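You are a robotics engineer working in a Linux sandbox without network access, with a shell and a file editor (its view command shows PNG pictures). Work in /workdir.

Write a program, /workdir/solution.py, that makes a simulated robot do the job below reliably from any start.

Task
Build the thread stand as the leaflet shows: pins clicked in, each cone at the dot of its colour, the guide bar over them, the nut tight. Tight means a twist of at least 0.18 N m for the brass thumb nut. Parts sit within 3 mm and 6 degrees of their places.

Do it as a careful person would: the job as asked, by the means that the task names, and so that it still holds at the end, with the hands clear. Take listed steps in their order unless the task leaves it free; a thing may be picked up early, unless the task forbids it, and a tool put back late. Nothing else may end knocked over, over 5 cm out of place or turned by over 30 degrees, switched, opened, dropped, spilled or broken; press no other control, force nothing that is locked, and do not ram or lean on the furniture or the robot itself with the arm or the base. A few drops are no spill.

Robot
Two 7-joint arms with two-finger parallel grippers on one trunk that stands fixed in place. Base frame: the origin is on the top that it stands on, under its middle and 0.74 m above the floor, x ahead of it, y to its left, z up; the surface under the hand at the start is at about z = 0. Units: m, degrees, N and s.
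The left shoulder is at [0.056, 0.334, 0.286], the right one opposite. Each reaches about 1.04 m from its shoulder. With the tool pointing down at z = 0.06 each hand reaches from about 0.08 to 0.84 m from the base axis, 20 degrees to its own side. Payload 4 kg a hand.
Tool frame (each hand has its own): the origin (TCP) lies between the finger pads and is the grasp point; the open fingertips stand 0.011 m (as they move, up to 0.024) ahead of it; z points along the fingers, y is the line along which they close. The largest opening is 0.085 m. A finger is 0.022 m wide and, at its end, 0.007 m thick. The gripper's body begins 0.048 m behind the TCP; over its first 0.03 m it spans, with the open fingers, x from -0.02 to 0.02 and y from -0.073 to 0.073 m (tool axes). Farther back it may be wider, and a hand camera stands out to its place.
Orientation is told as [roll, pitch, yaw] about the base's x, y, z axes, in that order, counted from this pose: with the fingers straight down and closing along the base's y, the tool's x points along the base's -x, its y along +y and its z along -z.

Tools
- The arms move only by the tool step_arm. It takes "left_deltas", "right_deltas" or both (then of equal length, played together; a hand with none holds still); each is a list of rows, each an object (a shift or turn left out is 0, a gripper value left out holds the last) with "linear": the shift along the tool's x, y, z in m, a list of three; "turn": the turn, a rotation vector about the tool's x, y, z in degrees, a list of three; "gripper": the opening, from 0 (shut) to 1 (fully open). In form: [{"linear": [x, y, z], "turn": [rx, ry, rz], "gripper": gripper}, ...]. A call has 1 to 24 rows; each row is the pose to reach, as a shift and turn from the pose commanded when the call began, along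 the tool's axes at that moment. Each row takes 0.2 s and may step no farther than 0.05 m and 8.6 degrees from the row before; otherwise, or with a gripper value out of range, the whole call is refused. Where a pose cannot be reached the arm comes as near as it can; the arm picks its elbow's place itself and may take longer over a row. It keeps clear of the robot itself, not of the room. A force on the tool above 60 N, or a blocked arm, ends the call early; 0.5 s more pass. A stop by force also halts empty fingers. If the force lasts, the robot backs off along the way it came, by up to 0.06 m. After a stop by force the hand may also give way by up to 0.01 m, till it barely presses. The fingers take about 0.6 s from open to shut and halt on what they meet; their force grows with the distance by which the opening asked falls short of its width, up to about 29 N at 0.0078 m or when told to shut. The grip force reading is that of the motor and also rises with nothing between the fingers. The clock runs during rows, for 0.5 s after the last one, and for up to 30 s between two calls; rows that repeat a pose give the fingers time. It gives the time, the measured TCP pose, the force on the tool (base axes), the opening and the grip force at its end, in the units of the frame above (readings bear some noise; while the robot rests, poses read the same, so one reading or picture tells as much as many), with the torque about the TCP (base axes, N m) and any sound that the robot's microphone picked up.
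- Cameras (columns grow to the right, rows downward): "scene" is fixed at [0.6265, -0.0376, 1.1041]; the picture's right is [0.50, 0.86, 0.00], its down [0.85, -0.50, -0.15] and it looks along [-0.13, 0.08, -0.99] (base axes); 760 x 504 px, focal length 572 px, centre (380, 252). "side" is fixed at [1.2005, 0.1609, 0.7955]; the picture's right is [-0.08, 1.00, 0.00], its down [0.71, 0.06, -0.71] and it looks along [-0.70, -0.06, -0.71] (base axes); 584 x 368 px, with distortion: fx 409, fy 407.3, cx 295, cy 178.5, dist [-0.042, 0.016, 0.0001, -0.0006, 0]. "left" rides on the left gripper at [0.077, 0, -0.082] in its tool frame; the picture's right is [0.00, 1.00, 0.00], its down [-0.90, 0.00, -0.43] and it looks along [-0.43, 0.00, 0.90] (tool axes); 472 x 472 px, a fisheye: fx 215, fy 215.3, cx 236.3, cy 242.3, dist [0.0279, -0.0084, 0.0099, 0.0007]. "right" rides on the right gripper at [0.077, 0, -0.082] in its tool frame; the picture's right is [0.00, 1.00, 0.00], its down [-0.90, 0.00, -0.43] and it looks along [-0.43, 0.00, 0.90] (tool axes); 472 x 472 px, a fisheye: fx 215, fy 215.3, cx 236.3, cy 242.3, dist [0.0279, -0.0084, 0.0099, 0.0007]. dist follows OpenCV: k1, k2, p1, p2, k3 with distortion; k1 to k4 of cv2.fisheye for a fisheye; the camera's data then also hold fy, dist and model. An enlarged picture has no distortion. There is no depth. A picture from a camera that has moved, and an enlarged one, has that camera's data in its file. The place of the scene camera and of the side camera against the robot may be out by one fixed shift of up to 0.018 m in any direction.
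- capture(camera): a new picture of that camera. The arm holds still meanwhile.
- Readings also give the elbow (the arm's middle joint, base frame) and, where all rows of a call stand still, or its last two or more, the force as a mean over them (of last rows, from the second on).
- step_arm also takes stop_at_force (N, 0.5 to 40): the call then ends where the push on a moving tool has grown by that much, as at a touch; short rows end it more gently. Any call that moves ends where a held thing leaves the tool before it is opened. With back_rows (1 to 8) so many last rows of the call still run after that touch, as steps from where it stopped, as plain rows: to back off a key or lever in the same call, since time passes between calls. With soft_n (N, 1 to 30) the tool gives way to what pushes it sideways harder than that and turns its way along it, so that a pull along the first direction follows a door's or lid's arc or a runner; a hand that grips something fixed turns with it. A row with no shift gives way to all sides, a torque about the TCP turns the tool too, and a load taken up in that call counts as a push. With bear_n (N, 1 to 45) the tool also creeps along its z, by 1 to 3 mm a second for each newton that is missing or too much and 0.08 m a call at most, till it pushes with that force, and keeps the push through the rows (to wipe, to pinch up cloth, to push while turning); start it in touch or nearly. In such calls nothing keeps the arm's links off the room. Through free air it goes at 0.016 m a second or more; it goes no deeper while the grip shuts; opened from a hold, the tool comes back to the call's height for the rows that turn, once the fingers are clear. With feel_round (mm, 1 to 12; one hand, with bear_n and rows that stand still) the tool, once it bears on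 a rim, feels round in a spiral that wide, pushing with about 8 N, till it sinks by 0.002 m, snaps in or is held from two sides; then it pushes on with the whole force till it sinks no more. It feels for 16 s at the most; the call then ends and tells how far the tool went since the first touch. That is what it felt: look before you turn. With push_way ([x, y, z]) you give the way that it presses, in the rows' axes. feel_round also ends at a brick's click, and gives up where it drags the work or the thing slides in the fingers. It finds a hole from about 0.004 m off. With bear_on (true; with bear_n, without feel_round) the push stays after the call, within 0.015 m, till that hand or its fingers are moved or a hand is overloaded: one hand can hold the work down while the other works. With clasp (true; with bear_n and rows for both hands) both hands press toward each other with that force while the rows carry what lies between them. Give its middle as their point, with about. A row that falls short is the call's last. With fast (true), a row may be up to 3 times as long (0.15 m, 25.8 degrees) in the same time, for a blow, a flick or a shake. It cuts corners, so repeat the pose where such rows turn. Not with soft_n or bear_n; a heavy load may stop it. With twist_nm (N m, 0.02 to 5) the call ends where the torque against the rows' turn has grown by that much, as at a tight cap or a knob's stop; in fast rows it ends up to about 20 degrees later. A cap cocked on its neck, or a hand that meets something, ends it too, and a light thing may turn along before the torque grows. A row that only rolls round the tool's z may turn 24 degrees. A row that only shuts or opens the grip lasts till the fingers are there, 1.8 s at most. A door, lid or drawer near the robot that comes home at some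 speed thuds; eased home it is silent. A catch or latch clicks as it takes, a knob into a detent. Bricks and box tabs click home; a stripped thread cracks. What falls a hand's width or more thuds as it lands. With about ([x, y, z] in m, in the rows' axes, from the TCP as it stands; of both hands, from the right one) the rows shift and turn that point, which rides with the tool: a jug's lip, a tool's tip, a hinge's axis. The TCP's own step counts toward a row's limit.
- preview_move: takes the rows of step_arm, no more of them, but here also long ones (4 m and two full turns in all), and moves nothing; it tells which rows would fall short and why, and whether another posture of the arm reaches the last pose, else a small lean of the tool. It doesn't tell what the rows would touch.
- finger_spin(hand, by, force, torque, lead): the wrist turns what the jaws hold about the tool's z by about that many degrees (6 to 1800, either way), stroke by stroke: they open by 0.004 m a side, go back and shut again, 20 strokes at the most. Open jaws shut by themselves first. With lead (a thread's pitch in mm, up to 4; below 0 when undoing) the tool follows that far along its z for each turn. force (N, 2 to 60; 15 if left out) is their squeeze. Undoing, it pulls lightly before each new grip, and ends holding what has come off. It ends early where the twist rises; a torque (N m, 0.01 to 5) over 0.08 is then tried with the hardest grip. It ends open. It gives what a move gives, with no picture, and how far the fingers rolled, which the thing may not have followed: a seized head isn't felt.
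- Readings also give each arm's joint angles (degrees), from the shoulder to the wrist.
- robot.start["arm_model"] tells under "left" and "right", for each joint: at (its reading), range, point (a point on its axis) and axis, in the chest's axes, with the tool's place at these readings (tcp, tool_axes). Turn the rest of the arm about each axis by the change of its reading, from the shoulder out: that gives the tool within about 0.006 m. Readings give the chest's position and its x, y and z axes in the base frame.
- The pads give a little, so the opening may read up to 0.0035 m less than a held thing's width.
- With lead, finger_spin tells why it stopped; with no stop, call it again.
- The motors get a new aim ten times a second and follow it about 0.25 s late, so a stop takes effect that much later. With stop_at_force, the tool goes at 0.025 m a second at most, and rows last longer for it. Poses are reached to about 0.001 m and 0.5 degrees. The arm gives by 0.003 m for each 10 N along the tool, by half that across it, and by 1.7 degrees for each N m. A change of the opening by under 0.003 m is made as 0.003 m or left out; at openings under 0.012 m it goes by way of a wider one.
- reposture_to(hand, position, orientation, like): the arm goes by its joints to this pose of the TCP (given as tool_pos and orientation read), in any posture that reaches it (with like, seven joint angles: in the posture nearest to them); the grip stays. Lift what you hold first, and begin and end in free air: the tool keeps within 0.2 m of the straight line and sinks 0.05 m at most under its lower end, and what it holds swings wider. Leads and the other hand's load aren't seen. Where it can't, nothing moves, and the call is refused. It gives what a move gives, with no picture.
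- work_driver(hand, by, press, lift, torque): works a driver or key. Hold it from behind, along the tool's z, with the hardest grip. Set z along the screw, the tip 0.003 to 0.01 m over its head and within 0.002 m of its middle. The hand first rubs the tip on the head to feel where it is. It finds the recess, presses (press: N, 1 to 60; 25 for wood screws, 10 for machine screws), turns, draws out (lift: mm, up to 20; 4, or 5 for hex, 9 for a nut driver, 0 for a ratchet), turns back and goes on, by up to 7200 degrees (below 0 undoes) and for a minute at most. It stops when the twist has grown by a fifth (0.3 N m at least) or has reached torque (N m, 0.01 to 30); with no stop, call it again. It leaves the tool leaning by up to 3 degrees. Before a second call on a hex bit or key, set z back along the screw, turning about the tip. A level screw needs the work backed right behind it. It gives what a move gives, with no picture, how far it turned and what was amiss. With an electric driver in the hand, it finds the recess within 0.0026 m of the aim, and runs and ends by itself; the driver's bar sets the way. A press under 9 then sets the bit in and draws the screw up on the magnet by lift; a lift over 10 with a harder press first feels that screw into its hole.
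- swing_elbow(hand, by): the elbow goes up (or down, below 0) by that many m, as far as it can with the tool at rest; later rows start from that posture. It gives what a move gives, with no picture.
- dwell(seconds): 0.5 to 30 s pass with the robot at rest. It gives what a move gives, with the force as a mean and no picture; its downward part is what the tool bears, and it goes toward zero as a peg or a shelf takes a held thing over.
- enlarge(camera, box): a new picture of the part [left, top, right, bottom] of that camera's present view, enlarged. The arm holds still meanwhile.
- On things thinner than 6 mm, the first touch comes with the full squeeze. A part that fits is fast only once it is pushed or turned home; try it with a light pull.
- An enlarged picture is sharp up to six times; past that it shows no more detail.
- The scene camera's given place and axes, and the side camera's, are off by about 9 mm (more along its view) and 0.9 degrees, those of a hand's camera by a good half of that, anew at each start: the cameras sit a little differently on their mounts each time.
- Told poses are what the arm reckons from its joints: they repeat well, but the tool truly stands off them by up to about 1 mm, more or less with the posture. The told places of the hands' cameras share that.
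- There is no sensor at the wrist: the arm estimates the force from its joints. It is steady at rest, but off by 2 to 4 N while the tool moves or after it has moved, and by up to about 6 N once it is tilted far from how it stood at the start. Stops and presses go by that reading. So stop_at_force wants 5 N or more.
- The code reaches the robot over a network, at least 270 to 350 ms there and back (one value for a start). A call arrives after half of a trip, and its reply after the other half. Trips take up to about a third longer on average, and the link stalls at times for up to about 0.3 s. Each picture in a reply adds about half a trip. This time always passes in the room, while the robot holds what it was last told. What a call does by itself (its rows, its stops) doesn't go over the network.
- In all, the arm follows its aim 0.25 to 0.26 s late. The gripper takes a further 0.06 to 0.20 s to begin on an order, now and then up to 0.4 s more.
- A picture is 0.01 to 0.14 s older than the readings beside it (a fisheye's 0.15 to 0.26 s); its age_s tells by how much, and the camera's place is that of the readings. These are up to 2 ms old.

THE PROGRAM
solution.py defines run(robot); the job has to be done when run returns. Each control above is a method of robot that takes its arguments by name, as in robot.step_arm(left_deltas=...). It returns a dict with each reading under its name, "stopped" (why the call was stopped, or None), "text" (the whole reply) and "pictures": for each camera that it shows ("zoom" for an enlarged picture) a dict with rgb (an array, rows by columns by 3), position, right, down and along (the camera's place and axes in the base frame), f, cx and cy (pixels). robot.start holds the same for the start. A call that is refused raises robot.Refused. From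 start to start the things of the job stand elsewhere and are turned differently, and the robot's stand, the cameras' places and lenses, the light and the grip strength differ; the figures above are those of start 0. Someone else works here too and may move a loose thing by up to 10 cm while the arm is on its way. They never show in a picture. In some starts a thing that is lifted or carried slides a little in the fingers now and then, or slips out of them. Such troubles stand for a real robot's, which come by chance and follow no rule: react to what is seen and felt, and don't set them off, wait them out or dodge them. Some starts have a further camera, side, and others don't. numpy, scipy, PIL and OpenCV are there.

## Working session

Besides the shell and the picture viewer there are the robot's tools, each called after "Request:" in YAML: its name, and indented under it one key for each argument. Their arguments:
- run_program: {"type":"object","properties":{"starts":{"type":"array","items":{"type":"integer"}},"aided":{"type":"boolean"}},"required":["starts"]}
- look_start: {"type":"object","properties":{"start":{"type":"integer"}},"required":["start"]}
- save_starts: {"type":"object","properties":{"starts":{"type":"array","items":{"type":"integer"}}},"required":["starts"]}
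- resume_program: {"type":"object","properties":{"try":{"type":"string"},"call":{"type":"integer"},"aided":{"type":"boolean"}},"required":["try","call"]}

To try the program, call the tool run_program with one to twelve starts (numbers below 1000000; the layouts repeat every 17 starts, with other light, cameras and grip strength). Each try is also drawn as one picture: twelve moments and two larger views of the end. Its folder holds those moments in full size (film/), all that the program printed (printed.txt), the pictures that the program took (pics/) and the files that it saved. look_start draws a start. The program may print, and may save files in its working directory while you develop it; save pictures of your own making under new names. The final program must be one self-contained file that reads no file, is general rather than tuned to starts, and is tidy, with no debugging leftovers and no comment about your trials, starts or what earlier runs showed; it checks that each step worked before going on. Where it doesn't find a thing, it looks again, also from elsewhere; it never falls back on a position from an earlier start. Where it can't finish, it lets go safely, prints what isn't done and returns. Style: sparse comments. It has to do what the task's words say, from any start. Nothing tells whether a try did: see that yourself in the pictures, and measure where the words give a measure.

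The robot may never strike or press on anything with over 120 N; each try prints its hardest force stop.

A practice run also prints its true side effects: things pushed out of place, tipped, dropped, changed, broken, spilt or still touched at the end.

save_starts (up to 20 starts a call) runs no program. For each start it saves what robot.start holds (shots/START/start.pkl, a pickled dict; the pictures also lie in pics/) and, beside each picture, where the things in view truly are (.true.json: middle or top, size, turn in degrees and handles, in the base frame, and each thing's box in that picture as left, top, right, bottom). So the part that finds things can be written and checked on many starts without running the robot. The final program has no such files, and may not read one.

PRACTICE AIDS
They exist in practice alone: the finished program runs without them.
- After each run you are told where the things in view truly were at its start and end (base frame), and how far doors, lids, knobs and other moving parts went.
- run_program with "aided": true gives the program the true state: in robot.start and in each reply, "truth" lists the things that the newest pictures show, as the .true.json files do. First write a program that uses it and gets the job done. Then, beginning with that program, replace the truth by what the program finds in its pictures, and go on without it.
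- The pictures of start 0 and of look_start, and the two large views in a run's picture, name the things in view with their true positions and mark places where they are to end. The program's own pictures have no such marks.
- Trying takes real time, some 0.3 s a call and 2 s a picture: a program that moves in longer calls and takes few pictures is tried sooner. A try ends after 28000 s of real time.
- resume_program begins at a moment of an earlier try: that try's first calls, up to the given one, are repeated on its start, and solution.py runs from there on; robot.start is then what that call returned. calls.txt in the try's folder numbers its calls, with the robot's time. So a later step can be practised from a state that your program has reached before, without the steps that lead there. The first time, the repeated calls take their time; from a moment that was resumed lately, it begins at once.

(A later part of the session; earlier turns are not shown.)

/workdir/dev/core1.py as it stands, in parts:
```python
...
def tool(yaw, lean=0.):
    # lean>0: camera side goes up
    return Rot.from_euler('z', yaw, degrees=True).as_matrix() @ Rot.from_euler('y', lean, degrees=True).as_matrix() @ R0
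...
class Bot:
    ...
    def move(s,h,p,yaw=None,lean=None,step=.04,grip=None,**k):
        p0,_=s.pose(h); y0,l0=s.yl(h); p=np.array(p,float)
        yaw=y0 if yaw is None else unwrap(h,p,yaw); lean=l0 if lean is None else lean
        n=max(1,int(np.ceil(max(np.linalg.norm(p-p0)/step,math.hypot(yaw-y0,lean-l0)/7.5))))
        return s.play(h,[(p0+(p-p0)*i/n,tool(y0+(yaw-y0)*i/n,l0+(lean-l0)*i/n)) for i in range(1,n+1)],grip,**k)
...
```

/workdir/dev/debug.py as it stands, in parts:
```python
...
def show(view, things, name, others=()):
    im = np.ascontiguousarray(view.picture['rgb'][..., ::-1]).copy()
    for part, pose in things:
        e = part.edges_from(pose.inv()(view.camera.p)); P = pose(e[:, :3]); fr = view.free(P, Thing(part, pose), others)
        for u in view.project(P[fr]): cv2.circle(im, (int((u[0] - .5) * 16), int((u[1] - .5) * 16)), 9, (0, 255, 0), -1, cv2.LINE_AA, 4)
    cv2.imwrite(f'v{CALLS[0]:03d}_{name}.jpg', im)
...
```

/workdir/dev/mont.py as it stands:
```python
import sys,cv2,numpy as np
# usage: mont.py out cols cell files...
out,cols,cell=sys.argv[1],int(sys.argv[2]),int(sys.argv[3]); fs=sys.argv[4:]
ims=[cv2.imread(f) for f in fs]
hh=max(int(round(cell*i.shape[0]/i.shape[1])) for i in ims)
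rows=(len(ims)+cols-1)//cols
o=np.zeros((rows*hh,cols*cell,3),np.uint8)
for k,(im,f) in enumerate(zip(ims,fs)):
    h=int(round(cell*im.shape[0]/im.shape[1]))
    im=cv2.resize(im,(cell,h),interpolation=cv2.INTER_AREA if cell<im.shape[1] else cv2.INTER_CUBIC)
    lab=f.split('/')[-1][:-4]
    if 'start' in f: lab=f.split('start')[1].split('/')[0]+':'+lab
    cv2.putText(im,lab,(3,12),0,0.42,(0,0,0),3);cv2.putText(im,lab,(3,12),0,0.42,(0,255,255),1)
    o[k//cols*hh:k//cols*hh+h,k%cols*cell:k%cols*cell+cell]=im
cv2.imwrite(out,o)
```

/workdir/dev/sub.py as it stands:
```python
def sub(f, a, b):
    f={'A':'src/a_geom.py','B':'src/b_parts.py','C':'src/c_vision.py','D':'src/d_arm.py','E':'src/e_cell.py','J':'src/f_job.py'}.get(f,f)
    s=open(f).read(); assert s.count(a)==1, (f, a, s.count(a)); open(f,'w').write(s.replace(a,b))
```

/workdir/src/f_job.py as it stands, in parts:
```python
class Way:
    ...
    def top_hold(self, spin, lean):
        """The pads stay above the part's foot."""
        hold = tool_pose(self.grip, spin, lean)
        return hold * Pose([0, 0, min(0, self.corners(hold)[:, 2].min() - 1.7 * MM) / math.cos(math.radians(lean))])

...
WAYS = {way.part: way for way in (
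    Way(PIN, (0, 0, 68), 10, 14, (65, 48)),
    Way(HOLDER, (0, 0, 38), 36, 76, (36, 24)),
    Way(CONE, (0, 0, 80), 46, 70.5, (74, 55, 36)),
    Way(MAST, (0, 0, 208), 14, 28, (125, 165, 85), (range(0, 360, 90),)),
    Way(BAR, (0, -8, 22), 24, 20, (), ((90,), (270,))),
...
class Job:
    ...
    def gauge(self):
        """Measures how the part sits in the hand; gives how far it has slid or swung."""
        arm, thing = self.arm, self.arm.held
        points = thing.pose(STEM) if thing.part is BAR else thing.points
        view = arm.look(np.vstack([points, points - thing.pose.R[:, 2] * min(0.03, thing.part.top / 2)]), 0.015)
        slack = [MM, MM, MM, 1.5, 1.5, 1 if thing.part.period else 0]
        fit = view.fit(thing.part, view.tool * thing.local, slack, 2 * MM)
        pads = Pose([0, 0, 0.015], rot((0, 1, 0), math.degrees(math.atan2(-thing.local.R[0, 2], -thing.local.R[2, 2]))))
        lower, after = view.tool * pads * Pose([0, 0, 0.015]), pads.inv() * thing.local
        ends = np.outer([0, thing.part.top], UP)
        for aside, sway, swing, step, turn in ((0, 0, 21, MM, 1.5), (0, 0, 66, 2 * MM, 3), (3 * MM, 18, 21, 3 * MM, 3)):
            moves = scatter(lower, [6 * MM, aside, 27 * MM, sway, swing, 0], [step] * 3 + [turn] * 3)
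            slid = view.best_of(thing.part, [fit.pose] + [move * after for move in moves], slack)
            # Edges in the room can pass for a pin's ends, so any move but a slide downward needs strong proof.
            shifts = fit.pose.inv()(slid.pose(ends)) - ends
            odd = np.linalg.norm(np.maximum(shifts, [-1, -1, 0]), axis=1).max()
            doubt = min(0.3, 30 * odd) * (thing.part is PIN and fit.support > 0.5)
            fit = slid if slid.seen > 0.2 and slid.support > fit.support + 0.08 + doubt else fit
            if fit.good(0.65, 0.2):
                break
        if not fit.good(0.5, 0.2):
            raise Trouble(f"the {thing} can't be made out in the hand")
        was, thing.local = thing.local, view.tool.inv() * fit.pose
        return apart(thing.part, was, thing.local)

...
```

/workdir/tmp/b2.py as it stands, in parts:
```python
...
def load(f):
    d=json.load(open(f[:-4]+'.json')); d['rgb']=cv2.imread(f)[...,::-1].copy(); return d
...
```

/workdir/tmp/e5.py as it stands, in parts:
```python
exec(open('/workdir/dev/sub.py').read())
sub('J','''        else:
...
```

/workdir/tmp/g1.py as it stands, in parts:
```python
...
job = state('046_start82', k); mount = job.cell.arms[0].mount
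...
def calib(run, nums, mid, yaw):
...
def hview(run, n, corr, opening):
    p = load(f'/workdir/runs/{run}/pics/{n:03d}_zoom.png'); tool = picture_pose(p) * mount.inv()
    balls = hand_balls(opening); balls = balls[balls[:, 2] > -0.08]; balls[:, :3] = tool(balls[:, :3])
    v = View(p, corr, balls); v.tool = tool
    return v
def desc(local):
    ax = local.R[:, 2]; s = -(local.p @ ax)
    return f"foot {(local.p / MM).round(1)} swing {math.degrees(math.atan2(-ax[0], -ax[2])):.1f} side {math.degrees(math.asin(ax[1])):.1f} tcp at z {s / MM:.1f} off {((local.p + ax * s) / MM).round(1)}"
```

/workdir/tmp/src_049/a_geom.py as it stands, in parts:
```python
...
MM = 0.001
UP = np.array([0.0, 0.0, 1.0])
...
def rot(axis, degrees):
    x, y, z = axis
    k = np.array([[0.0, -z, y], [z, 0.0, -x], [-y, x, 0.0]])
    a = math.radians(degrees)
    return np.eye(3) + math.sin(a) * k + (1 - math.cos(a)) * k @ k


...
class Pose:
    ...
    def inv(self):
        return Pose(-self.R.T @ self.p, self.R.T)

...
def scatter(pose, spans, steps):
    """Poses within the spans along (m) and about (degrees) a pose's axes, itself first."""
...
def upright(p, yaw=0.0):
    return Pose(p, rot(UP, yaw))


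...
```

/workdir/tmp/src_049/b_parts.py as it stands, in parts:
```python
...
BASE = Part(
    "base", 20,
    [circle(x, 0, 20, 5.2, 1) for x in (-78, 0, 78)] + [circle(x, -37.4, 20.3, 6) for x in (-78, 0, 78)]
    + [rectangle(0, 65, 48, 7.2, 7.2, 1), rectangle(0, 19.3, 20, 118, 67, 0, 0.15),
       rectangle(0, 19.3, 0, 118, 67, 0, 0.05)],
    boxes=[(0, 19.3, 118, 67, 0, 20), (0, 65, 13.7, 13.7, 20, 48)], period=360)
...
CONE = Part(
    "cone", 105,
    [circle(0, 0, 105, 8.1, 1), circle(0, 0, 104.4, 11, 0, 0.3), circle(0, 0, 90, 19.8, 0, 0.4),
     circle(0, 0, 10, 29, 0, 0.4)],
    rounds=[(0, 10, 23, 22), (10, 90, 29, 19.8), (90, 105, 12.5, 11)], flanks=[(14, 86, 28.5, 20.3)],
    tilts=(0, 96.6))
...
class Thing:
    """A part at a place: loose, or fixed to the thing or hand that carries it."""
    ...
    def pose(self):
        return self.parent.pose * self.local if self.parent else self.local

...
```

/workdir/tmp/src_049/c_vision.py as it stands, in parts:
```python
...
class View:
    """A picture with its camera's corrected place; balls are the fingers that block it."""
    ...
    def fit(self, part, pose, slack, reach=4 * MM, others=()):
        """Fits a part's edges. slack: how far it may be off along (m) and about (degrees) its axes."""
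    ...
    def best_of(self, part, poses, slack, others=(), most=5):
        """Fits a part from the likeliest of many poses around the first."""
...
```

```bash
cd /workdir && cat runs/049_start100/printed.txt | head -40; ls runs/049_start100/pics | grep -c png; ls runs/049_start100/pics | grep png | head -40 | tr '\n' ' '; sed -n 1,30p runs/049_start100/calls.txt | cut -c1-160; cat tmp/g2.py | head -30
```

```text
Trouble with the red cone: the red cone can't be made out in the hand.
Trouble with the red cone: the red cone can't be made out in the hand.
Trouble with the red cone: the left arm did not get there.
Trouble with the red cone: the red cone can't be made out in the hand.
Trouble with the red cone: the left arm did not get there.
Trouble with the red cone: the red cone slipped out of the fingers.
Trouble with the blue cone: the blue cone slipped out of the fingers.
122
000_left.png 000_right.png 000_scene.png 000_side.png 006_zoom.png 007_zoom.png 009_zoom.png 012_zoom.png 016_zoom.png 018_zoom.png 023_zoom.png 028_zoom.png 031_zoom.png 033_zoom.png 036_zoom.png 041_zoom.png 042_zoom.png 046_zoom.png 053_zoom.png 054_zoom.png 061_zoom.png 068_zoom.png 072_zoom.png 073_zoom.png 076_zoom.png 083_zoom.png 084_zoom.png 086_zoom.png 087_zoom.png 094_zoom.png 101_zoom.png 105_zoom.png 106_zoom.png 109_zoom.png 115_zoom.png 116_zoom.png 123_zoom.png 130_zoom.png 133_zoom.png 136_zoom.png 1 2.8 s step_arm
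2 11.3 s reposture_to
3 19.3 s reposture_to
4 19.7 s enlarge
5 36.3 s enlarge
6 46.1 s enlarge
7 51.1 s step_arm
8 51.4 s enlarge
9 56.4 s step_arm
10 56.7 s enlarge
11 59.2 s step_arm
12 59.5 s enlarge
13 64.9 s step_arm
14 67.0 s swing_elbow
15 68.1 s step_arm
16 68.4 s enlarge
17 74.0 s step_arm
18 75.9 s swing_elbow
19 76.9 s step_arm
20 77.2 s enlarge
21 80.0 s step_arm
22 80.4 s enlarge
23 83.9 s step_arm
24 84.3 s enlarge
25 87.7 s step_arm
26 88.0 s enlarge
27 94.4 s step_arm
28 96.2 s swing_elbow
29 97.2 s step_arm
30 97.5 s enlarge
exec(open('/workdir/tmp/g1.py').read())
R = '049_start102'
corr, base = calib(R, (9, 12, 15, 18, 23, 28, 31, 33), (0.371, 0.191), 160)
pickle.dump((corr, base.p, base.yaw), open('/workdir/tmp/cal102.pkl', 'wb'))
for n in (116, 122, 125, 137, 144): 
    v = hview(R, n, corr, 0.01); print(n, 'tool', v.tool.p / MM, np.round(split(v.tool), 1), 'hole in tool', v.tool.inv()(base(HOLES[2])) / MM)
v = hview(R, 116, corr, 0.032)
f = v.best_of(PIN, scatter(upright([0.322, -0.154, 0.006], 40), [2*MM, 2*MM, 0, 4, 4, 0], [MM, MM, MM, .5, .5, 1]), [MM, MM, .4*MM, .5, .5, 1])
print('116', f.support, f.seen, f.pose.p / MM, f.pose.tilt, desc(v.tool.inv() * f.pose))
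CALLS[0] = 116; show(v, [(PIN, f.pose)], 'g')
class A: pass
arm = A(); thing = Thing(PIN, v.tool.inv() * f.pose); thing.local.p[1] -= thing.local(WAYS[PIN].grip * [1, 1, 0.5])[1]
arm.held = thing; job.arm = arm; thing.parent = arm; first = thing.local
for n in (122, 125, 137):
    v = hview(R, n, corr, 0.009); arm.pose = v.tool; arm.look = lambda *a: v
    f0 = v.fit(PIN, v.tool * first, [MM, MM, MM, 1.5, 1.5, 0], 2 * MM)
    print(n, 'plain from first', round(f0.support, 2), round(f0.seen, 2), desc(v.tool.inv() * f0.pose))
    try: print(n, 'slid', round(Job.gauge(job) / MM, 1), desc(thing.local), round(v.fit(PIN, thing.pose, [0] * 6, MM).support, 2))
    except Trouble as t: print(t)
    CALLS[0] = n; show(v, [(PIN, thing.pose)], 'g'); show(v, [(PIN, v.tool * first)], 'h')
```

```bash
cd /workdir && python3 dev/mont.py tmp/m.jpg 5 320 $(for n in 213 216 221 234 239; do ls runs/049_start100/pics/${n}_*.png; done)
```

```text
(no output)
```

View /workdir/tmp/m.jpg

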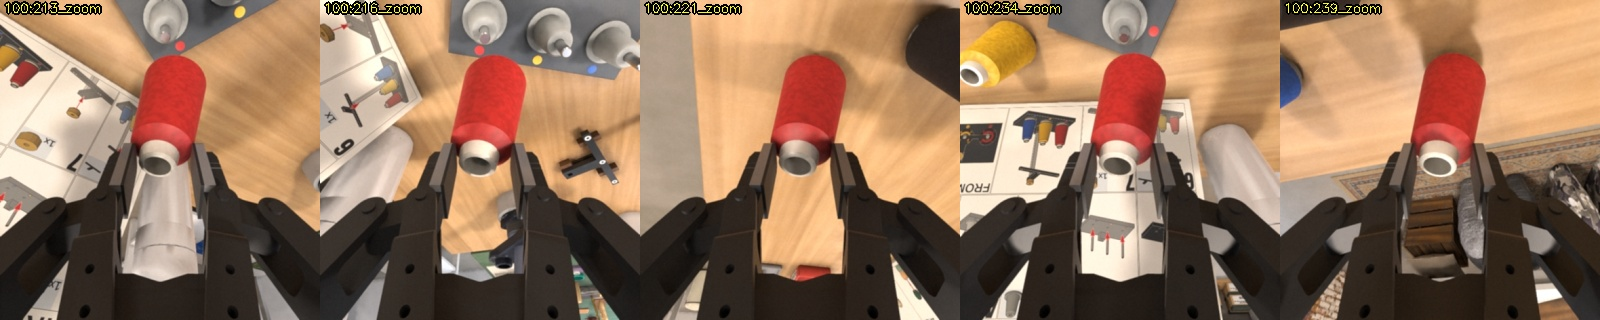

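```bash
cd /workdir && cat > tmp/g7.py <<'E'
exec(open('/workdir/tmp/g1.py').read())
import time
R = '049_start100'
class A: pass
arm = A(); job.arm = arm
corr = np.zeros(6)
try:
    corr = pickle.load(open('/workdir/tmp/cal100.pkl', 'rb'))
except Exception:
    import glob
    print(open(f'/workdir/runs/{R}/printed.txt').read()[-200:], glob.glob(f'/workdir/runs/{R}/*'))
    # base from a scene picture
    raise SystemExit
for lean in (0,):
  for n in (213, 216, 221, 234, 239):
    hold = WAYS[CONE].top_hold(0, lean)
    thing = Thing(CONE, hold.inv(), arm); arm.held = thing
    v = hview(R, n, corr, 0.036); arm.pose = v.tool; arm.look = lambda *a: v
    t = time.time()
    try: print(n, 'slid', round(Job.gauge(job) / MM, 1), desc(thing.local), round(v.fit(CONE, thing.pose, [0] * 6, MM).support, 2), round(time.time() - t, 1))
    except Trouble as e: print(n, e, round(time.time() - t, 1))
    CALLS[0] = n; show(v, [(CONE, thing.pose)], 'g')
E
python3 tmp/g7.py; ls /workdir/runs/049_start100
```

```text
d.
Trouble with the red cone: the left arm did not get there.
Trouble with the red cone: the red cone slipped out of the fingers.
Trouble with the blue cone: the blue cone slipped out of the fingers.
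 ['/workdir/runs/049_start100/film', '/workdir/runs/049_start100/calls.txt', '/workdir/runs/049_start100/solution.py', '/workdir/runs/049_start100/printed.txt', '/workdir/runs/049_start100/pics', '/workdir/runs/049_start100/film.png']
calls.txt
film
film.png
pics
printed.txt
solution.py
```

```bash
cd /workdir && cat > tmp/g8.py <<'E'
exec(open('/workdir/tmp/g1.py').read())
R = '049_start100'
v = View(load(f'/workdir/runs/{R}/pics/018_zoom.png'))
print(v.told.p, v.told.R[:, 2])
sights = []
P = []
for n in (9, 12, 16, 18, 23, 28, 31, 33):
    v = View(load(f'/workdir/runs/{R}/pics/{n:03d}_zoom.png')); d = v.told.R[:, 2]
    P.append(v.told.p - d * v.told.p[2] / d[2]); print(n, P[-1].round(3))
v = View(load(f'/workdir/runs/{R}/pics/033_zoom.png'))
c = np.median(P, 0)
best = None
poses = [upright([c[0] + x, c[1] + y, 0], yaw) for x in np.arange(-0.04, 0.041, 0.004) for y in np.arange(-0.04, 0.041, 0.004) for yaw in range(0, 360, 3)]
f = v.best_of(BASE, poses, [0.01] * 3 + [2] * 3, (), 10)
print(f.support, f.pose.p, f.pose.yaw)
mid = f.pose([0, 0.0193, 0])
corr, base = calib(R, (9, 12, 16, 18, 23, 28, 31, 33), mid[:2], f.pose.yaw)
pickle.dump(corr, open('/workdir/tmp/cal100.pkl', 'wb'))
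E
timeout 550 python3 tmp/g8.py && python3 tmp/g7.py; ls tmp/wd | tail
```

```text
[0.38 0.27 0.27] [ 0.05 -0.43 -0.9 ]
9 [0.57 0.05 0.  ]
12 [0.3  0.23 0.  ]
16 [0.39 0.09 0.  ]
18 [0.4  0.14 0.  ]
23 [0.34 0.21 0.  ]
28 [0.43 0.22 0.  ]
31 [0.46 0.27 0.  ]
33 [0.31 0.23 0.  ]
0.8993983152827919 [ 0.36  0.19 -0.  ] -72.25214016367421
8 corr [ 1.8   1.73 -3.26] [-0.04 -0.44  0.46] base [364.98 194.34   2.65] -72.70986832664693
213 slid 40.3 foot [  9.8   6.3 114.8] swing 5.8 side -5.5 tcp at z 115.3 off [-1.7 -4.7  0.6] 0.52 6.7
216 slid 40.5 foot [  9.8   6.4 114.9] swing 5.8 side -5.5 tcp at z 115.4 off [-1.8 -4.7  0.6] 0.51 8.2
221 slid 40.4 foot [  9.7   6.5 114.8] swing 5.7 side -5.7 tcp at z 115.3 off [-1.7 -5.   0.7] 0.56 9.6
234 slid 41.5 foot [ 16.3   7.6 112.4] swing 8.9 side -6.3 tcp at z 113.8 off [-1.2 -4.8  0.7] 0.55 8.0
239 slid 45.3 foot [ 19.4   7.3 114.2] swing 12.2 side -6.2 tcp at z 115.8 off [-5.  -5.3  1.7] 0.62 6.3
v525_g.jpg
v530_<module>_pinL.jpg
v530_g.jpg
v535_<module>_pinL.jpg
v535_g.jpg
v538_<module>_pinL.jpg
v538_g.jpg
v544_<module>_pinL.jpg
v544_g.jpg
v549_g.jpg
```

```bash
cd /workdir && python3 dev/mont.py tmp/m.jpg 3 500 tmp/wd/v213_g.jpg tmp/wd/v221_g.jpg tmp/wd/v239_g.jpg; grep -n "^CONE" -A8 src/b_parts.py
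```

```text
110:CONE = Part(
111-    "cone", 105,
112-    [circle(0, 0, 105, 8.1, 1), circle(0, 0, 104.4, 11, 0, 0.3), circle(0, 0, 90, 19.8, 0, 0.4),
113-     circle(0, 0, 10, 29, 0, 0.4)],
114-    rounds=[(0, 10, 23, 22), (10, 90, 29, 19.8), (90, 105, 12.5, 11)], flanks=[(14, 86, 28.5, 20.3)],
115-    tilts=(0, 96.6))
116-MAST = Part(
117-    "mast", 225,
118-    [rectangle(0, 0, 225, 7, 7), rectangle(0, 0, 1, 7, 7), circle(0, 0, 245, 1.8, 0, 0.3)]
```

View /workdir/tmp/m.jpg

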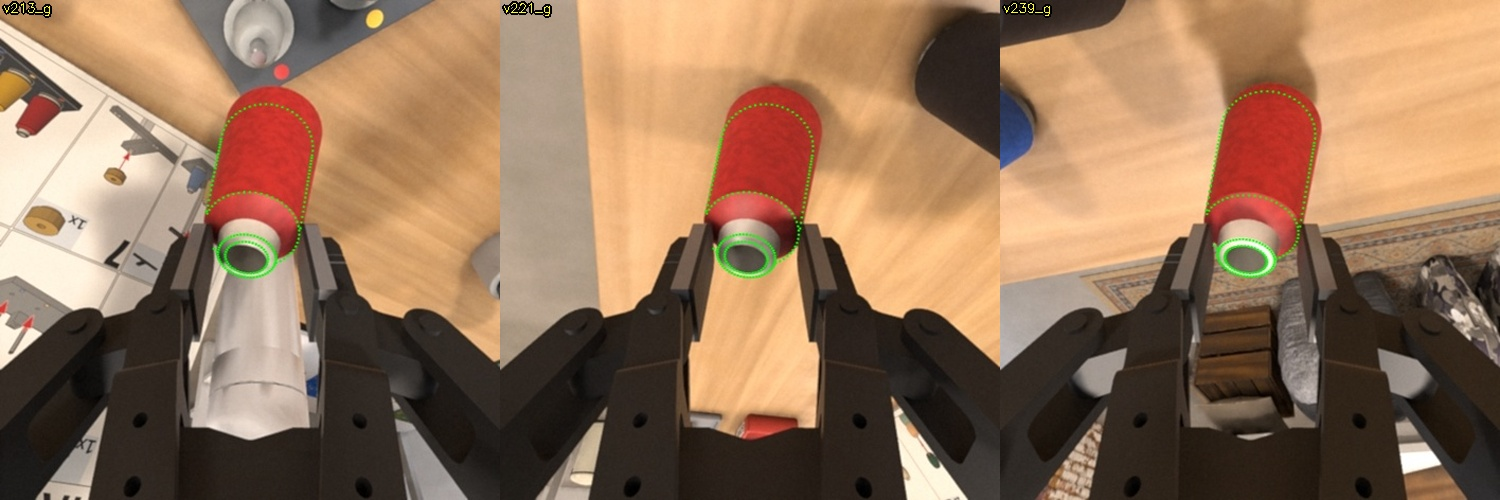

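```bash
cd /workdir && grep -n "def best_of" -A22 src/c_vision.py; grep -n "def fit" -A42 src/c_vision.py; cat > tmp/g9.py <<'E'
exec(open('/workdir/tmp/g1.py').read())
R = '049_start100'
corr = pickle.load(open('/workdir/tmp/cal100.pkl', 'rb'))
for n in (213, 239):
    v = hview(R, n, corr, 0.036)
    top = Pose([-0.002, -0.005, 0.011], rot((0, 1, 0), 180))
    poses = [v.tool * m * Pose([0, 0, -0.105]) for m in scatter(top, [6*MM, 2*MM, 8*MM, 9, 24, 0], [1.5*MM]*3 + [1.5]*3)]
    f = v.best_of(CONE, poses, [2*MM]*3 + [3, 3, 0], (), 10)
    print(n, f.support, f.seen, desc(v.tool.inv() * f.pose))
    CALLS[0] = n; show(v, [(CONE, f.pose)], 'g')
E
timeout 500 python3 tmp/g9.py
```

```text
192:    def best_of(self, part, poses, slack, others=(), most=5):
193-        """Fits a part from the likeliest of many poses around the first."""
194-        edges = part.edges_from(poses[0].inv()(self.camera.p))
195-        edges = edges[self.free(poses[0](edges[:, :3]), Thing(part, poses[0]), others)]
196-        if len(edges) < 8:
197-            return Fit(poses[0])
198-        blur = max(1.0, 0.5 * MM / self.pixel(poses[0](part.middle)))
199-        scores = self.rank(edges, np.array([p.p for p in poses]), np.array([p.R for p in poses]), blur)
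200-        starts = []
201-        for i in np.argsort(-scores)[:200]:
202-            if len(starts) < most and all(apart(part, poses[i], other) > 2.5 * MM for other in starts):
203-                starts.append(poses[i])
204-        return max((self.fit(part, pose, slack, 1.5 * MM, others) for pose in starts), key=lambda f: f.support)
205-
206-    def candidates(self, part, guess, radius, swing, most):
207-        """Likely poses: the guess, shifted by up to the radius and spun by up to the swing.
208-        A standing part is matched by the edges of its top, a lying one by its patch of colour."""
209-        lying, centre = guess.lying, guess(part.middle)
210-        z = centre[2] if lying else guess.p[2] + part.top
211-        extent = np.linalg.norm((guess(part.balls[:, :3]) - centre)[:, :2], axis=1).max()
212-        step, swing = min(6, 0.16 / extent), min(swing, 180 if lying else part.period / 2)
213-        fine = max(0.8 * self.pixel([*centre[:2], z]), 0.4 * MM)
214-        shrink = max(1, round(min(extent / 40, 1.8 * MM) / fine))
147:    def fit(self, part, pose, slack, reach=4 * MM, others=()):
148-        """Fits a part's edges. slack: how far it may be off along (m) and about (degrees) its axes."""
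149-        slack = np.maximum(np.r_[slack[:3], np.radians(slack[3:])], 1e-6)
150-        step, pixel = np.zeros(6), self.pixel(pose(part.middle))
151-        reach = max(reach / pixel, 2.5)
152-        for stage, span in enumerate((reach, reach * 0.6, max(reach / 3, 2), max(reach / 6, 1.5), 1.5)):
153-            now = pose.nudged(step)
154-            if stage in (0, 2):
155-                edges = part.edges_from(now.inv()(self.camera.p))
156-                total = edges[:, 7].sum()
157-                riders = [Thing(t.part, now * t.local) if t.stands_in(part) else t for t in others]
158-                edges = edges[self.free(now(edges[:, :3]), Thing(part, now), riders)]
159-                if len(edges) < 8:
160-                    return Fit(pose)
161-            found, normal, valid = self.find_edges(now(edges[:, :3]), edges[:, 3:6] @ now.R.T, edges[:, 6], span)
162-
163-            def misses(x):
164-                return ((self.project(pose.nudged(x)(edges[:, :3])) - found) * normal).sum(1)
165-
166-            miss = misses(step)
167-            slopes = np.array([(misses(step + d) - miss) / 1e-5 for d in np.eye(6) * 1e-5]).T
168-            change = np.zeros(6)
169-            for scale in np.maximum(span * np.array([1, 0.5, 0.3, 0.25, 0.25]), 0.5):
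170-                weight = valid * edges[:, 7] / (1 + ((miss + slopes @ change) / scale) ** 2) ** 2 / (2 * scale) ** 2
171-                normal_matrix = slopes.T @ (slopes * weight[:, None]) + np.diag(slack ** -2)
172-                change = -np.linalg.solve(normal_matrix, slopes.T @ (weight * miss) + step / slack ** 2)
173-            step += change
174-        hit = valid & (abs(misses(step)) < max(1.0, 0.3 * MM / pixel))
175-        weight = edges[:, 7]
176-        return Fit(pose.nudged(step), weight[hit].sum() / weight.sum(), weight.sum() / total)
177-
178-    def rank(self, edges, shifts, turns, blur):
179-        """How well the edges match the picture at each of many poses."""
180-        field = cv2.GaussianBlur(edge_field(self.rgb), (0, 0), blur)
181-        scores = []
182-        for first in range(0, len(shifts), 2000):
183-            p, R = shifts[first:first + 2000], turns[first:first + 2000]
184-            points = np.einsum("nij,kj->nki", R, edges[:, :3]) + p[:, None]
185-            tangents = np.einsum("nij,kj->nki", R, edges[:, 3:6])
186-            uv = self.project(points)
187-            tx, ty = np.moveaxis(unit(self.project(points + tangents * 1e-4) - uv), -1, 0)
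188-            seen = cv2.remap(field, (uv - 0.5).astype(np.float32), None, cv2.INTER_LINEAR)
189-            scores.append((seen[..., 0] * (ty * ty - tx * tx) - seen[..., 1] * 2 * tx * ty) @ edges[:, 7])
--
251:    def fit_fallen(self, part, pose, others):
252-        """Fits a part that may rest with one side higher."""
253-        middle = pose * Pose(part.middle)
254-        if pose.lying:
255-            poses = scatter(middle, [0, 6 * MM, 8 * MM, 21, 15, 0], [MM, 1.5 * MM, 2 * MM, 3, 5, 1])
256-            slack = [5 * MM, 3 * MM, 4 * MM, 3, 5, 0]
257-        else:
258-            poses = scatter(middle, [4 * MM, 4 * MM, 0, 16, 16, 3], [2 * MM] * 3 + [4, 4, 1.5])
259-            slack = [3 * MM, 3 * MM, 8 * MM, 4, 4, 2]
260-        return self.best_of(part, [p * Pose(-part.middle) for p in poses], slack, others, 2)
261-
262-
263-HUES = {"red": 0, "yellow": 48, "green": 130, "blue": 220}
264-
265-
266-def name_colour(shares):
267-    r, g, b = shares
268-    hue = heading([2 * r - g - b, math.sqrt(3) * (g - b)])
269-    return "black" if np.ptp(shares) < 0.23 else min(HUES, key=lambda name: abs(wrap(hue - HUES[name])))
270-
271-
272-def cone_colour(view, pose):
273-    """The thread's colour against the white of the core."""
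274-    return name_colour(view.colour(pose, circle(0, 0, 91, 16.5)) / (view.colour(pose, circle(0, 0, 105, 9.6)) + 1))
275-
276-
277-def dot_colours(view, pose):
278-    """The dots' colours against the grey of the plate."""
279-    ratios = [view.colour(pose, circle(*dot / MM, 3)) / (view.colour(pose, circle(*dot / MM, 8.3)) + 1) for dot in DOTS]
280-    return tuple(name_colour(ratio / ratio.max()) for ratio in ratios)
281-
282-
283-def amid_wood(view, thing, others):
284-    """A hand's camera shows the table on both sides of a thing, except where known things hide it."""
285-    radius, top = thing.part.radius / MM, thing.part.top / MM
286-    for side in (-1, 1):
287-        ends = [((0, y, 0), (0, y, top)) if thing.pose.lying else ((-20, y, top), (20, y, top))
288-                for y in side * (radius + np.array([7, 14, 21]))]
289-        points = view.onto_table(thing.pose(np.vstack([line(a, b, count=12)[:, :3] for a, b in ends])))
290-        r, _, b = view.sample(view.project(points)[None])[0].T
291-        hidden = view.unblocked(points) & ~view.free(points, thing, others)
292-        if np.mean(hidden | (r > 1.43 * b)) < 0.65:
293-            return False
213 0.903061177809423 0.8445876215537302 foot [ 22.8  10.7 109.9] swing 12.3 side -8.1 tcp at z 112.6 off [-0.9 -5.1  0.9]
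239 0.9660818749188134 0.8450853012756958 foot [ 24.8  10.  109.7] swing 13.6 side -7.7 tcp at z 112.8 off [-1.5 -5.   1. ]
```

```bash
cd /workdir && sed -i 's/(3 \* MM, 18, 21, 3 \* MM, 3))/(6 * MM, 18, 21, 3 * MM, 3))/' src/f_job.py && python3 tmp/g7.py
```

```text
213 slid 40.3 foot [  9.8   6.3 114.8] swing 5.8 side -5.5 tcp at z 115.3 off [-1.7 -4.7  0.6] 0.52 8.0
216 slid 40.5 foot [  9.8   6.4 114.9] swing 5.8 side -5.5 tcp at z 115.4 off [-1.8 -4.7  0.6] 0.51 7.1
221 slid 40.4 foot [  9.7   6.5 114.8] swing 5.7 side -5.7 tcp at z 115.3 off [-1.7 -5.   0.7] 0.56 7.0
234 slid 41.5 foot [ 16.3   7.6 112.4] swing 8.9 side -6.3 tcp at z 113.8 off [-1.2 -4.8  0.7] 0.55 5.9
239 slid 45.3 foot [ 19.4   7.3 114.2] swing 12.2 side -6.2 tcp at z 115.8 off [-5.  -5.3  1.7] 0.62 5.4
```

```bash
cd /workdir && python3 - <<'E'
exec(open('dev/sub.py').read())
s = open('src/f_job.py').read()
a = s.index("        pads = Pose([0, 0, 0.015], rot((0, 1, 0)")
b = s.index("            # Edges in the room")
s = s[:a] + '''        pads = Pose([0, 0, 0.015], rot((0, 1, 0), math.degrees(math.atan2(-thing.local.R[0, 2], -thing.local.R[2, 2]))))
        before, after, ends = view.tool * pads, pads.inv() * thing.local, np.outer([0, thing.part.top], UP)
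        for aside, sway, swing, step, turn in ((0, 0, 21, MM, 1.5), (0, 0, 66, 2 * MM, 3), (3 * MM, 18, 21, 3 * MM, 3)):
            moves = scatter(Pose(-0.015 * UP), [6 * MM, aside, 27 * MM, sway, swing, 0], [step] * 3 + [turn] * 3)
            slid = view.best_of(thing.part, [fit.pose] + [before * move.inv() * after for move in moves], slack)
''' + s[b:]
open('src/f_job.py', 'w').write(s)
E
sed -n 266,292p src/f_job.py; grep -n "class Pose" -A30 src/a_geom.py; python3 tmp/g7.py
```

```text
            raise Trouble(f"the {arm.held} was not lifted")

    def gauge(self):
        """Measures how the part sits in the hand; gives how far it has slid or swung."""
        arm, thing = self.arm, self.arm.held
        points = thing.pose(STEM) if thing.part is BAR else thing.points
        view = arm.look(np.vstack([points, points - thing.pose.R[:, 2] * min(0.03, thing.part.top / 2)]), 0.015)
        slack = [MM, MM, MM, 1.5, 1.5, 1 if thing.part.period else 0]
        fit = view.fit(thing.part, view.tool * thing.local, slack, 2 * MM)
        pads = Pose([0, 0, 0.015], rot((0, 1, 0), math.degrees(math.atan2(-thing.local.R[0, 2], -thing.local.R[2, 2]))))
        before, after, ends = view.tool * pads, pads.inv() * thing.local, np.outer([0, thing.part.top], UP)
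        for aside, sway, swing, step, turn in ((0, 0, 21, MM, 1.5), (0, 0, 66, 2 * MM, 3), (3 * MM, 18, 21, 3 * MM, 3)):
            moves = scatter(Pose(-0.015 * UP), [6 * MM, aside, 27 * MM, sway, swing, 0], [step] * 3 + [turn] * 3)
            slid = view.best_of(thing.part, [fit.pose] + [before * move.inv() * after for move in moves], slack)
            # Edges in the room can pass for a pin's ends, so any move but a slide downward needs strong proof.
            shifts = fit.pose.inv()(slid.pose(ends)) - ends
            odd = np.linalg.norm(np.maximum(shifts, [-1, -1, 0]), axis=1).max()
            doubt = min(0.3, 30 * odd) * (thing.part is PIN and fit.support > 0.5)
            fit = slid if slid.seen > 0.2 and slid.support > fit.support + 0.08 + doubt else fit
            if fit.good(0.65, 0.2):
                break
        if not fit.good(0.5, 0.2):
            raise Trouble(f"the {thing} can't be made out in the hand")
        was, thing.local = thing.local, view.tool.inv() * fit.pose
        return apart(thing.part, was, thing.local)

    def put_down(self, step):
52:class Pose:
53-    def __init__(self, p, R=None):
54-        self.p = np.array(p, float)
55-        self.R = np.eye(3) if R is None else np.array(R, float)
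56-
57-    def __mul__(self, other):
58-        return Pose(self.p + self.R @ other.p, self.R @ other.R)
59-
60-    def __call__(self, points):
61-        return np.asarray(points, float) @ self.R.T + self.p
62-
63-    def inv(self):
64-        return Pose(-self.R.T @ self.p, self.R.T)
65-
66-    def moved(self, shift):
67-        return Pose(self.p + shift, self.R)
68-
69-    def raised(self, dz):
70-        return self.moved(UP * dz)
71-
72-    def nudged(self, step):
73-        """Shifted and turned (radians) along its own axes."""
74-        return self * Pose(step[:3], Rotation.from_rotvec(step[3:6]).as_matrix())
75-
76-    def spun(self, degrees, point):
77-        """Turned about the plumb line through a point."""
78-        turn = rot(UP, degrees)
79-        return Pose(point + turn @ (self.p - point), turn @ self.R)
80-
81-    def toward(self, other, share):
82-        turn = Rotation.from_rotvec(turn_of(self.R.T @ other.R) * share, degrees=True)
213 slid 44.4 foot [ 22.9  10.8 109.9] swing 12.4 side -8.2 tcp at z 112.7 off [-1.1 -5.2  1. ] 0.9 5.7
216 slid 44.3 foot [ 22.9  10.7 109.9] swing 12.4 side -8.1 tcp at z 112.6 off [-1.1 -5.2  1. ] 0.82 8.1
221 slid 44.4 foot [ 23.   10.7 109.9] swing 12.4 side -8.1 tcp at z 112.6 off [-1.  -5.2  1. ] 0.9 7.2
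234 slid 46.7 foot [ 28.   11.1 108.2] swing 15.3 side -8.3 tcp at z 112.2 off [-1.2 -5.   1.1] 0.7 6.3
239 slid 46.7 foot [ 28.   11.1 108.2] swing 15.2 side -8.2 tcp at z 112.2 off [-1.1 -5.   1.1] 0.74 6.3
```

```bash
cd /workdir && (timeout 560 python3 tmp/g6.py 0 > tmp/o1.txt 2>&1 &) ; timeout 560 python3 tmp/g6.py 1 > tmp/o2.txt 2>&1; sleep 8; wc -l tmp/o1.txt tmp/o2.txt; grep -h MOVED tmp/o1.txt tmp/o2.txt | sort -n | cut -c1-150
```

```text
   91 tmp/o1.txt
   90 tmp/o2.txt
  181 total
36 032_start39 62 lean 0  plain 0.43 [1.   0.16 0.68] MOVED 2.8 0.60 [0.86 0.45 0.71] foot [ 0.1 -0.4 65.7] swing -0.7 side -0.3 tcp at z 65.7 off
40 032_start40 94 lean 0  plain 0.37 [0.4  0.24 0.77] MOVED 23.3 0.86 [1.   0.82 0.88] foot [-0.4  0.3 91.4] swing -0.2 side 0.1 tcp at z 91.4 off 
41 032_start40 97 lean 0 again plain 0.33 [0.33 0.23 0.41] MOVED 23.6 0.87 [1.   0.79 0.85] foot [-0.4  0.3 91.5] swing -0.2 side 0.0 tcp at z 91.5 of
83 036_start54 62 lean 0  plain 0.74 [0.29 0.82 0.94] MOVED 1.0 0.89 [1.   0.84 0.94] foot [-1.6  0.2 68.5] swing -0.5 side 0.1 tcp at z 68.5 off 
88 036_start56 38 lean 0  plain 0.38 [0.36 0.26 0.74] MOVED 26.0 0.88 [1.   0.78 0.96] foot [ 0.3  0.2 93.8] swing 0.3 side -0.1 tcp at z 93.8 off 
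89 036_start56 41 lean 0 again plain 0.46 [0.36 0.3  0.76] MOVED 25.7 0.92 [1.   0.89 0.92] foot [ 0.4  0.1 93.7] swing 0.3 side -0.1 tcp at z 93.7 of
103 038_start60 87 lean 0  plain 0.50 [1.   0.23 0.65] MOVED 2.3 0.78 [1.   0.78 0.58] foot [ 1.3 -0.6 66.4] swing 0.9 side -0.3 tcp at z 66.4 off 
112 038_start63 90 lean 0  plain 0.40 [0.87 0.19 0.65] MOVED 1.5 0.76 [0.87 0.78 0.59] foot [ 0.3  0.2 69.2] swing -0.1 side 0.0 tcp at z 69.2 off 
122 038_start67 37 lean 0  plain 0.43 [1.   0.11 0.81] MOVED 4.8 0.91 [1.   0.95 0.72] foot [ 2.1  0.3 63.6] swing 0.5 side 0.1 tcp at z 63.6 off [
123 038_start67 67 lean 0  plain 0.42 [1.   0.13 0.75] MOVED 5.2 0.80 [1.   0.77 0.78] foot [ 2.3  0.3 63.6] swing 0.1 side 0.1 tcp at z 63.6 off [
124 038_start67 92 lean 0  plain 0.40 [1.   0.11 0.76] MOVED 4.0 0.86 [1.   0.88 0.67] foot [ 1.2  0.3 64.1] swing 0.1 side 0.1 tcp at z 64.1 off [
149 039_start76 63 lean 0  plain 0.37 [0.29 0.24 0.65] MOVED 23.4 0.86 [1.   0.83 0.83] foot [-0.5 -0.2 91.2] swing 0.3 side -0.1 tcp at z 91.2 off 
155 039_start77 90 lean 0  plain 0.62 [0.14 0.84 0.38] MOVED 2.0 0.85 [1.   0.87 0.65] foot [-2.1 -0.1 68.2] swing -1.1 side 0.0 tcp at z 68.3 off 
156 039_start78 37 lean 0  plain 0.56 [0.07 0.79 0.42] MOVED 2.7 0.87 [1.   0.81 0.81] foot [-2.5  0.1 69.2] swing -0.3 side -0.1 tcp at z 69.2 off
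157 039_start78 61 lean 0  plain 0.58 [0.07 0.81 0.42] MOVED 3.0 0.77 [1.   0.81 0.63] foot [-2.5 -0.  70.1] swing 0.1 side 0.0 tcp at z 70.1 off [
172 046_start88 41 lean 0  plain 0.61 [0.07 0.77 0.67] MOVED 1.9 0.80 [0.93 0.8  0.62] foot [-1.8  0.2 69. ] swing -0.1 side 0.0 tcp at z 69.0 off 
177 049_start102 137 lean -25  plain 0.42 [0.21 0.33 0.67] MOVED 12.0 0.63 [0.64 0.69 0.57] foot [31.5 -0.4 50.6] swing 33.0 side -0.0 tcp at z 59.6 o
```

```bash
cd /workdir && cat tmp/c1.py | head -20; timeout 500 python3 tmp/c1.py 2>&1 | tail -12; sed -n 136,200p src/e_cell.py
```

```text
exec(open('/workdir/dev/st.py').read())
k = [int(l.split()[0]) for l in open('/workdir/runs/046_start82/log.txt') if '== mount yellow' in l][0]
job = state('046_start82', k); cell = job.cell; corr = cell.arms[0].correction
os.chdir('/workdir/tmp/wd'); DEPTH[0] = 1
step = job.steps[0]; job.choose_cone(step); t = step.thing; others = cell.others(t)
for n in (243, 245, 258, 260, 376, 379, 385):
    v = View(load(f'/workdir/runs/045_start82/pics/{n}_zoom.png'), corr); v.tool = Pose([0,0,0])
    c = np.array([0.31, 0.22, 0.03]); g = CONE.resting(c, 0, 96.6)
    out = []
    for f in v.candidates(CONE, g, 0.1, 180, 12)[:3]:
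        pose = cell.settle(v, CONE, f.pose); fit = v.fit_fallen(CONE, pose, others)
        th = Thing(CONE, cell.settle(v, CONE, fit.pose))
        out.append(f"cand {f.support:.2f} {pose(CONE.middle)/MM} t{pose.tilt:.0f} h{heading(pose.R[:,2]):.0f} -> sup {fit.support:.2f} seen {fit.seen:.2f} {fit.pose(CONE.middle)/MM} t{fit.pose.tilt:.0f} h{heading(fit.pose.R[:,2]):.0f} wood {amid_wood(v, th, others)} taken {cell.taken(v, th, others)}")
    print(n, *out[:2], sep='\n   ')
    print('   spot', len(cell.spot(v, CONE, c, 0.2, others, 96.6)))
376
   cand 0.71 [297.71 236.06  43.98] t97 h-61 -> sup 0.46 seen 0.83 [295.53 233.08  42.02] t103 h-78 wood True taken False
   cand 0.62 [242.86 164.09  43.97] t97 h152 -> sup 0.40 seen 0.16 [247.08 157.38  44.35] t111 h169 wood True taken True
   spot 1
379
   cand 0.80 [290.98 240.24  43.95] t97 h100 -> sup 0.78 seen 0.53 [291.73 238.08  44.42] t104 h99 wood True taken False
   cand 0.43 [275.73 141.96  43.98] t97 h-42 -> sup 0.23 seen 0.34 [272.74 136.89  41.72] t107 h-33 wood True taken True
   spot 1
385
   cand 0.58 [287.19 234.68  43.98] t97 h-97 -> sup 0.41 seen 0.51 [292.74 229.71  44.03] t91 h-94 wood True taken False
   cand 0.43 [265.   155.25  43.98] t97 h-125 -> sup 0.25 seen 0.22 [272.81 158.76  43.6 ] t88 h-125 wood True taken True
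   spot 1
        return levels

    def settle(self, view, part, pose):
        """The pose, along the line of sight, in which a part rests on what is under it.
        One that hangs in the balance over an edge keeps its tilt."""
        if pose.upended:
            return self.settle(view, part, pose * OVER) * OVER
        mark = part.middle if pose.lying else part.middle * [1, 1, 0] + UP * part.top
        seen = place = pose(mark)
        sight = (view.camera.p - seen) / (view.camera.p - seen)[2]
        for _ in range(2):
            if pose.lying:
                poses = [part.resting(place, 0, tilt).spun(heading(pose.R[:, 2]), place)
                         for tilt in part.tilts[-1] + np.arange(-30, 31, 2)]
                points = np.array([p(part.keel) for p in poses])
                rises = (self.level(part, points) - points[..., 2]).max(1)
                poses = [p.raised(rise) for p, rise in zip(poses, rises)]
                rests = [min(poses, key=lambda p: p(mark + UP * share * part.top)[2]) for share in (0, -0.09, 0.09)]
                rest = min(rests, key=lambda p: abs(p.tilt - pose.tilt))
            else:
                level = self.level(part, place)
                if part is BAR and (view.tool is None or abs(pose.p[2] - REST_TOP) < abs(pose.p[2] - level)):
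                    level = REST_TOP
                rest = part.resting(place, level).spun(pose.yaw, place)
            place = seen + sight * (rest(mark) - seen)[2]
        return rest.moved(place - rest(mark))

    def fit_rod(self, view, part, pose, others):
        """Fits a lying rod, level or tipped over an edge."""
        tipped = [pose * Pose(part.middle, rot((0, 1, 0), turn)) * Pose(-part.middle) for turn in (0, -25, 25)]
        rests = {round(rest.tilt): rest for rest in (self.settle(view, part, p) for p in tipped)}
        shifts = [scatter(rest, [0, MM, 8 * MM, 0, 0, 0], [0.5 * MM] * 6) for rest in rests.values()]
        fits = [view.best_of(part, poses, [0, MM, 2 * MM, 1, 0, 0], others, 3) for poses in shifts]
        return max(fits, key=lambda fit: fit.support).pose

    def match(self, view, part, guess, radius, swing, others, rough=False, most=4):
        """Parts of a kind that rest about as guessed, the best first; rough allows for a camera that is out."""
        depth = (0.01 if part.radius > 0.05 else 3 * MM) if rough else MM
        slack = [5 * MM, 5 * MM, depth, rough, rough, 3 if part.period else 0]
        fits, guess = [], guess * OVER if guess.upended else guess
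        for fit in view.candidates(part, guess, radius, swing, most) + [Fit(guess)]:
            pose = self.settle(view, part, fit.pose)
            if not pose.lying:
                shapes = [CAPS.get(part, part)] + [part] * (part in CAPS and not rough)
                reach = (4 if part.radius > 0.05 else 1.5) * MM
                fit = max((view.fit(shape, pose, slack, reach, others) for shape in shapes), key=lambda f: f.support)
                if part is NUT and view.tool:
                    fit = max(fit, view.fit(part, pose * OVER, slack, 2 * reach, others), key=lambda f: f.support)
            elif part in CAPS:
                ridge = pose(line((-8, 0, 0), (-8, 0, part.top / MM))[:, :3])
                pose = self.fit_rod(view, part, fit.pose, others)
                fit = Fit(pose, fit.support, view.free(ridge, Thing(part, pose), others).mean() ** 3)
            else:
                ways = [self.settle(view, part, pose.spun(turn, pose(part.middle))) for turn in (0, 180)[:1 + rough]]
                fit = max((view.fit_fallen(part, way, others) for way in ways), key=lambda f: f.support)
            if rough and part in (BLOCK, BAR) and 0.4 < fit.support < 0.8:
                poses = scatter(fit.pose, [6 * MM, 4 * MM, 0.016, 0, 0, 1], [MM, MM, 4 * MM, 1, 1, 0.5])
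                fit = max(fit, view.best_of(part, poses, slack, others, 2), key=lambda f: f.support)
            if part is BAR and view.tool and 0.3 < fit.support < 0.8:
                tilted = view.fit_fallen(part, fit.pose, others)
                fit = tilted if tilted.support > fit.support + 0.1 else fit
            if fit.seen > 0.25 and fit.support > 0.62 and looks_right(view, part, fit.pose):
                fit.colour = cone_colour(view, fit.pose) if part is CONE and not pose.lying else None
                if part is not BAR or fit.pose.tilt < 4:
                    fit.pose = self.settle(view, part, fit.pose)
```

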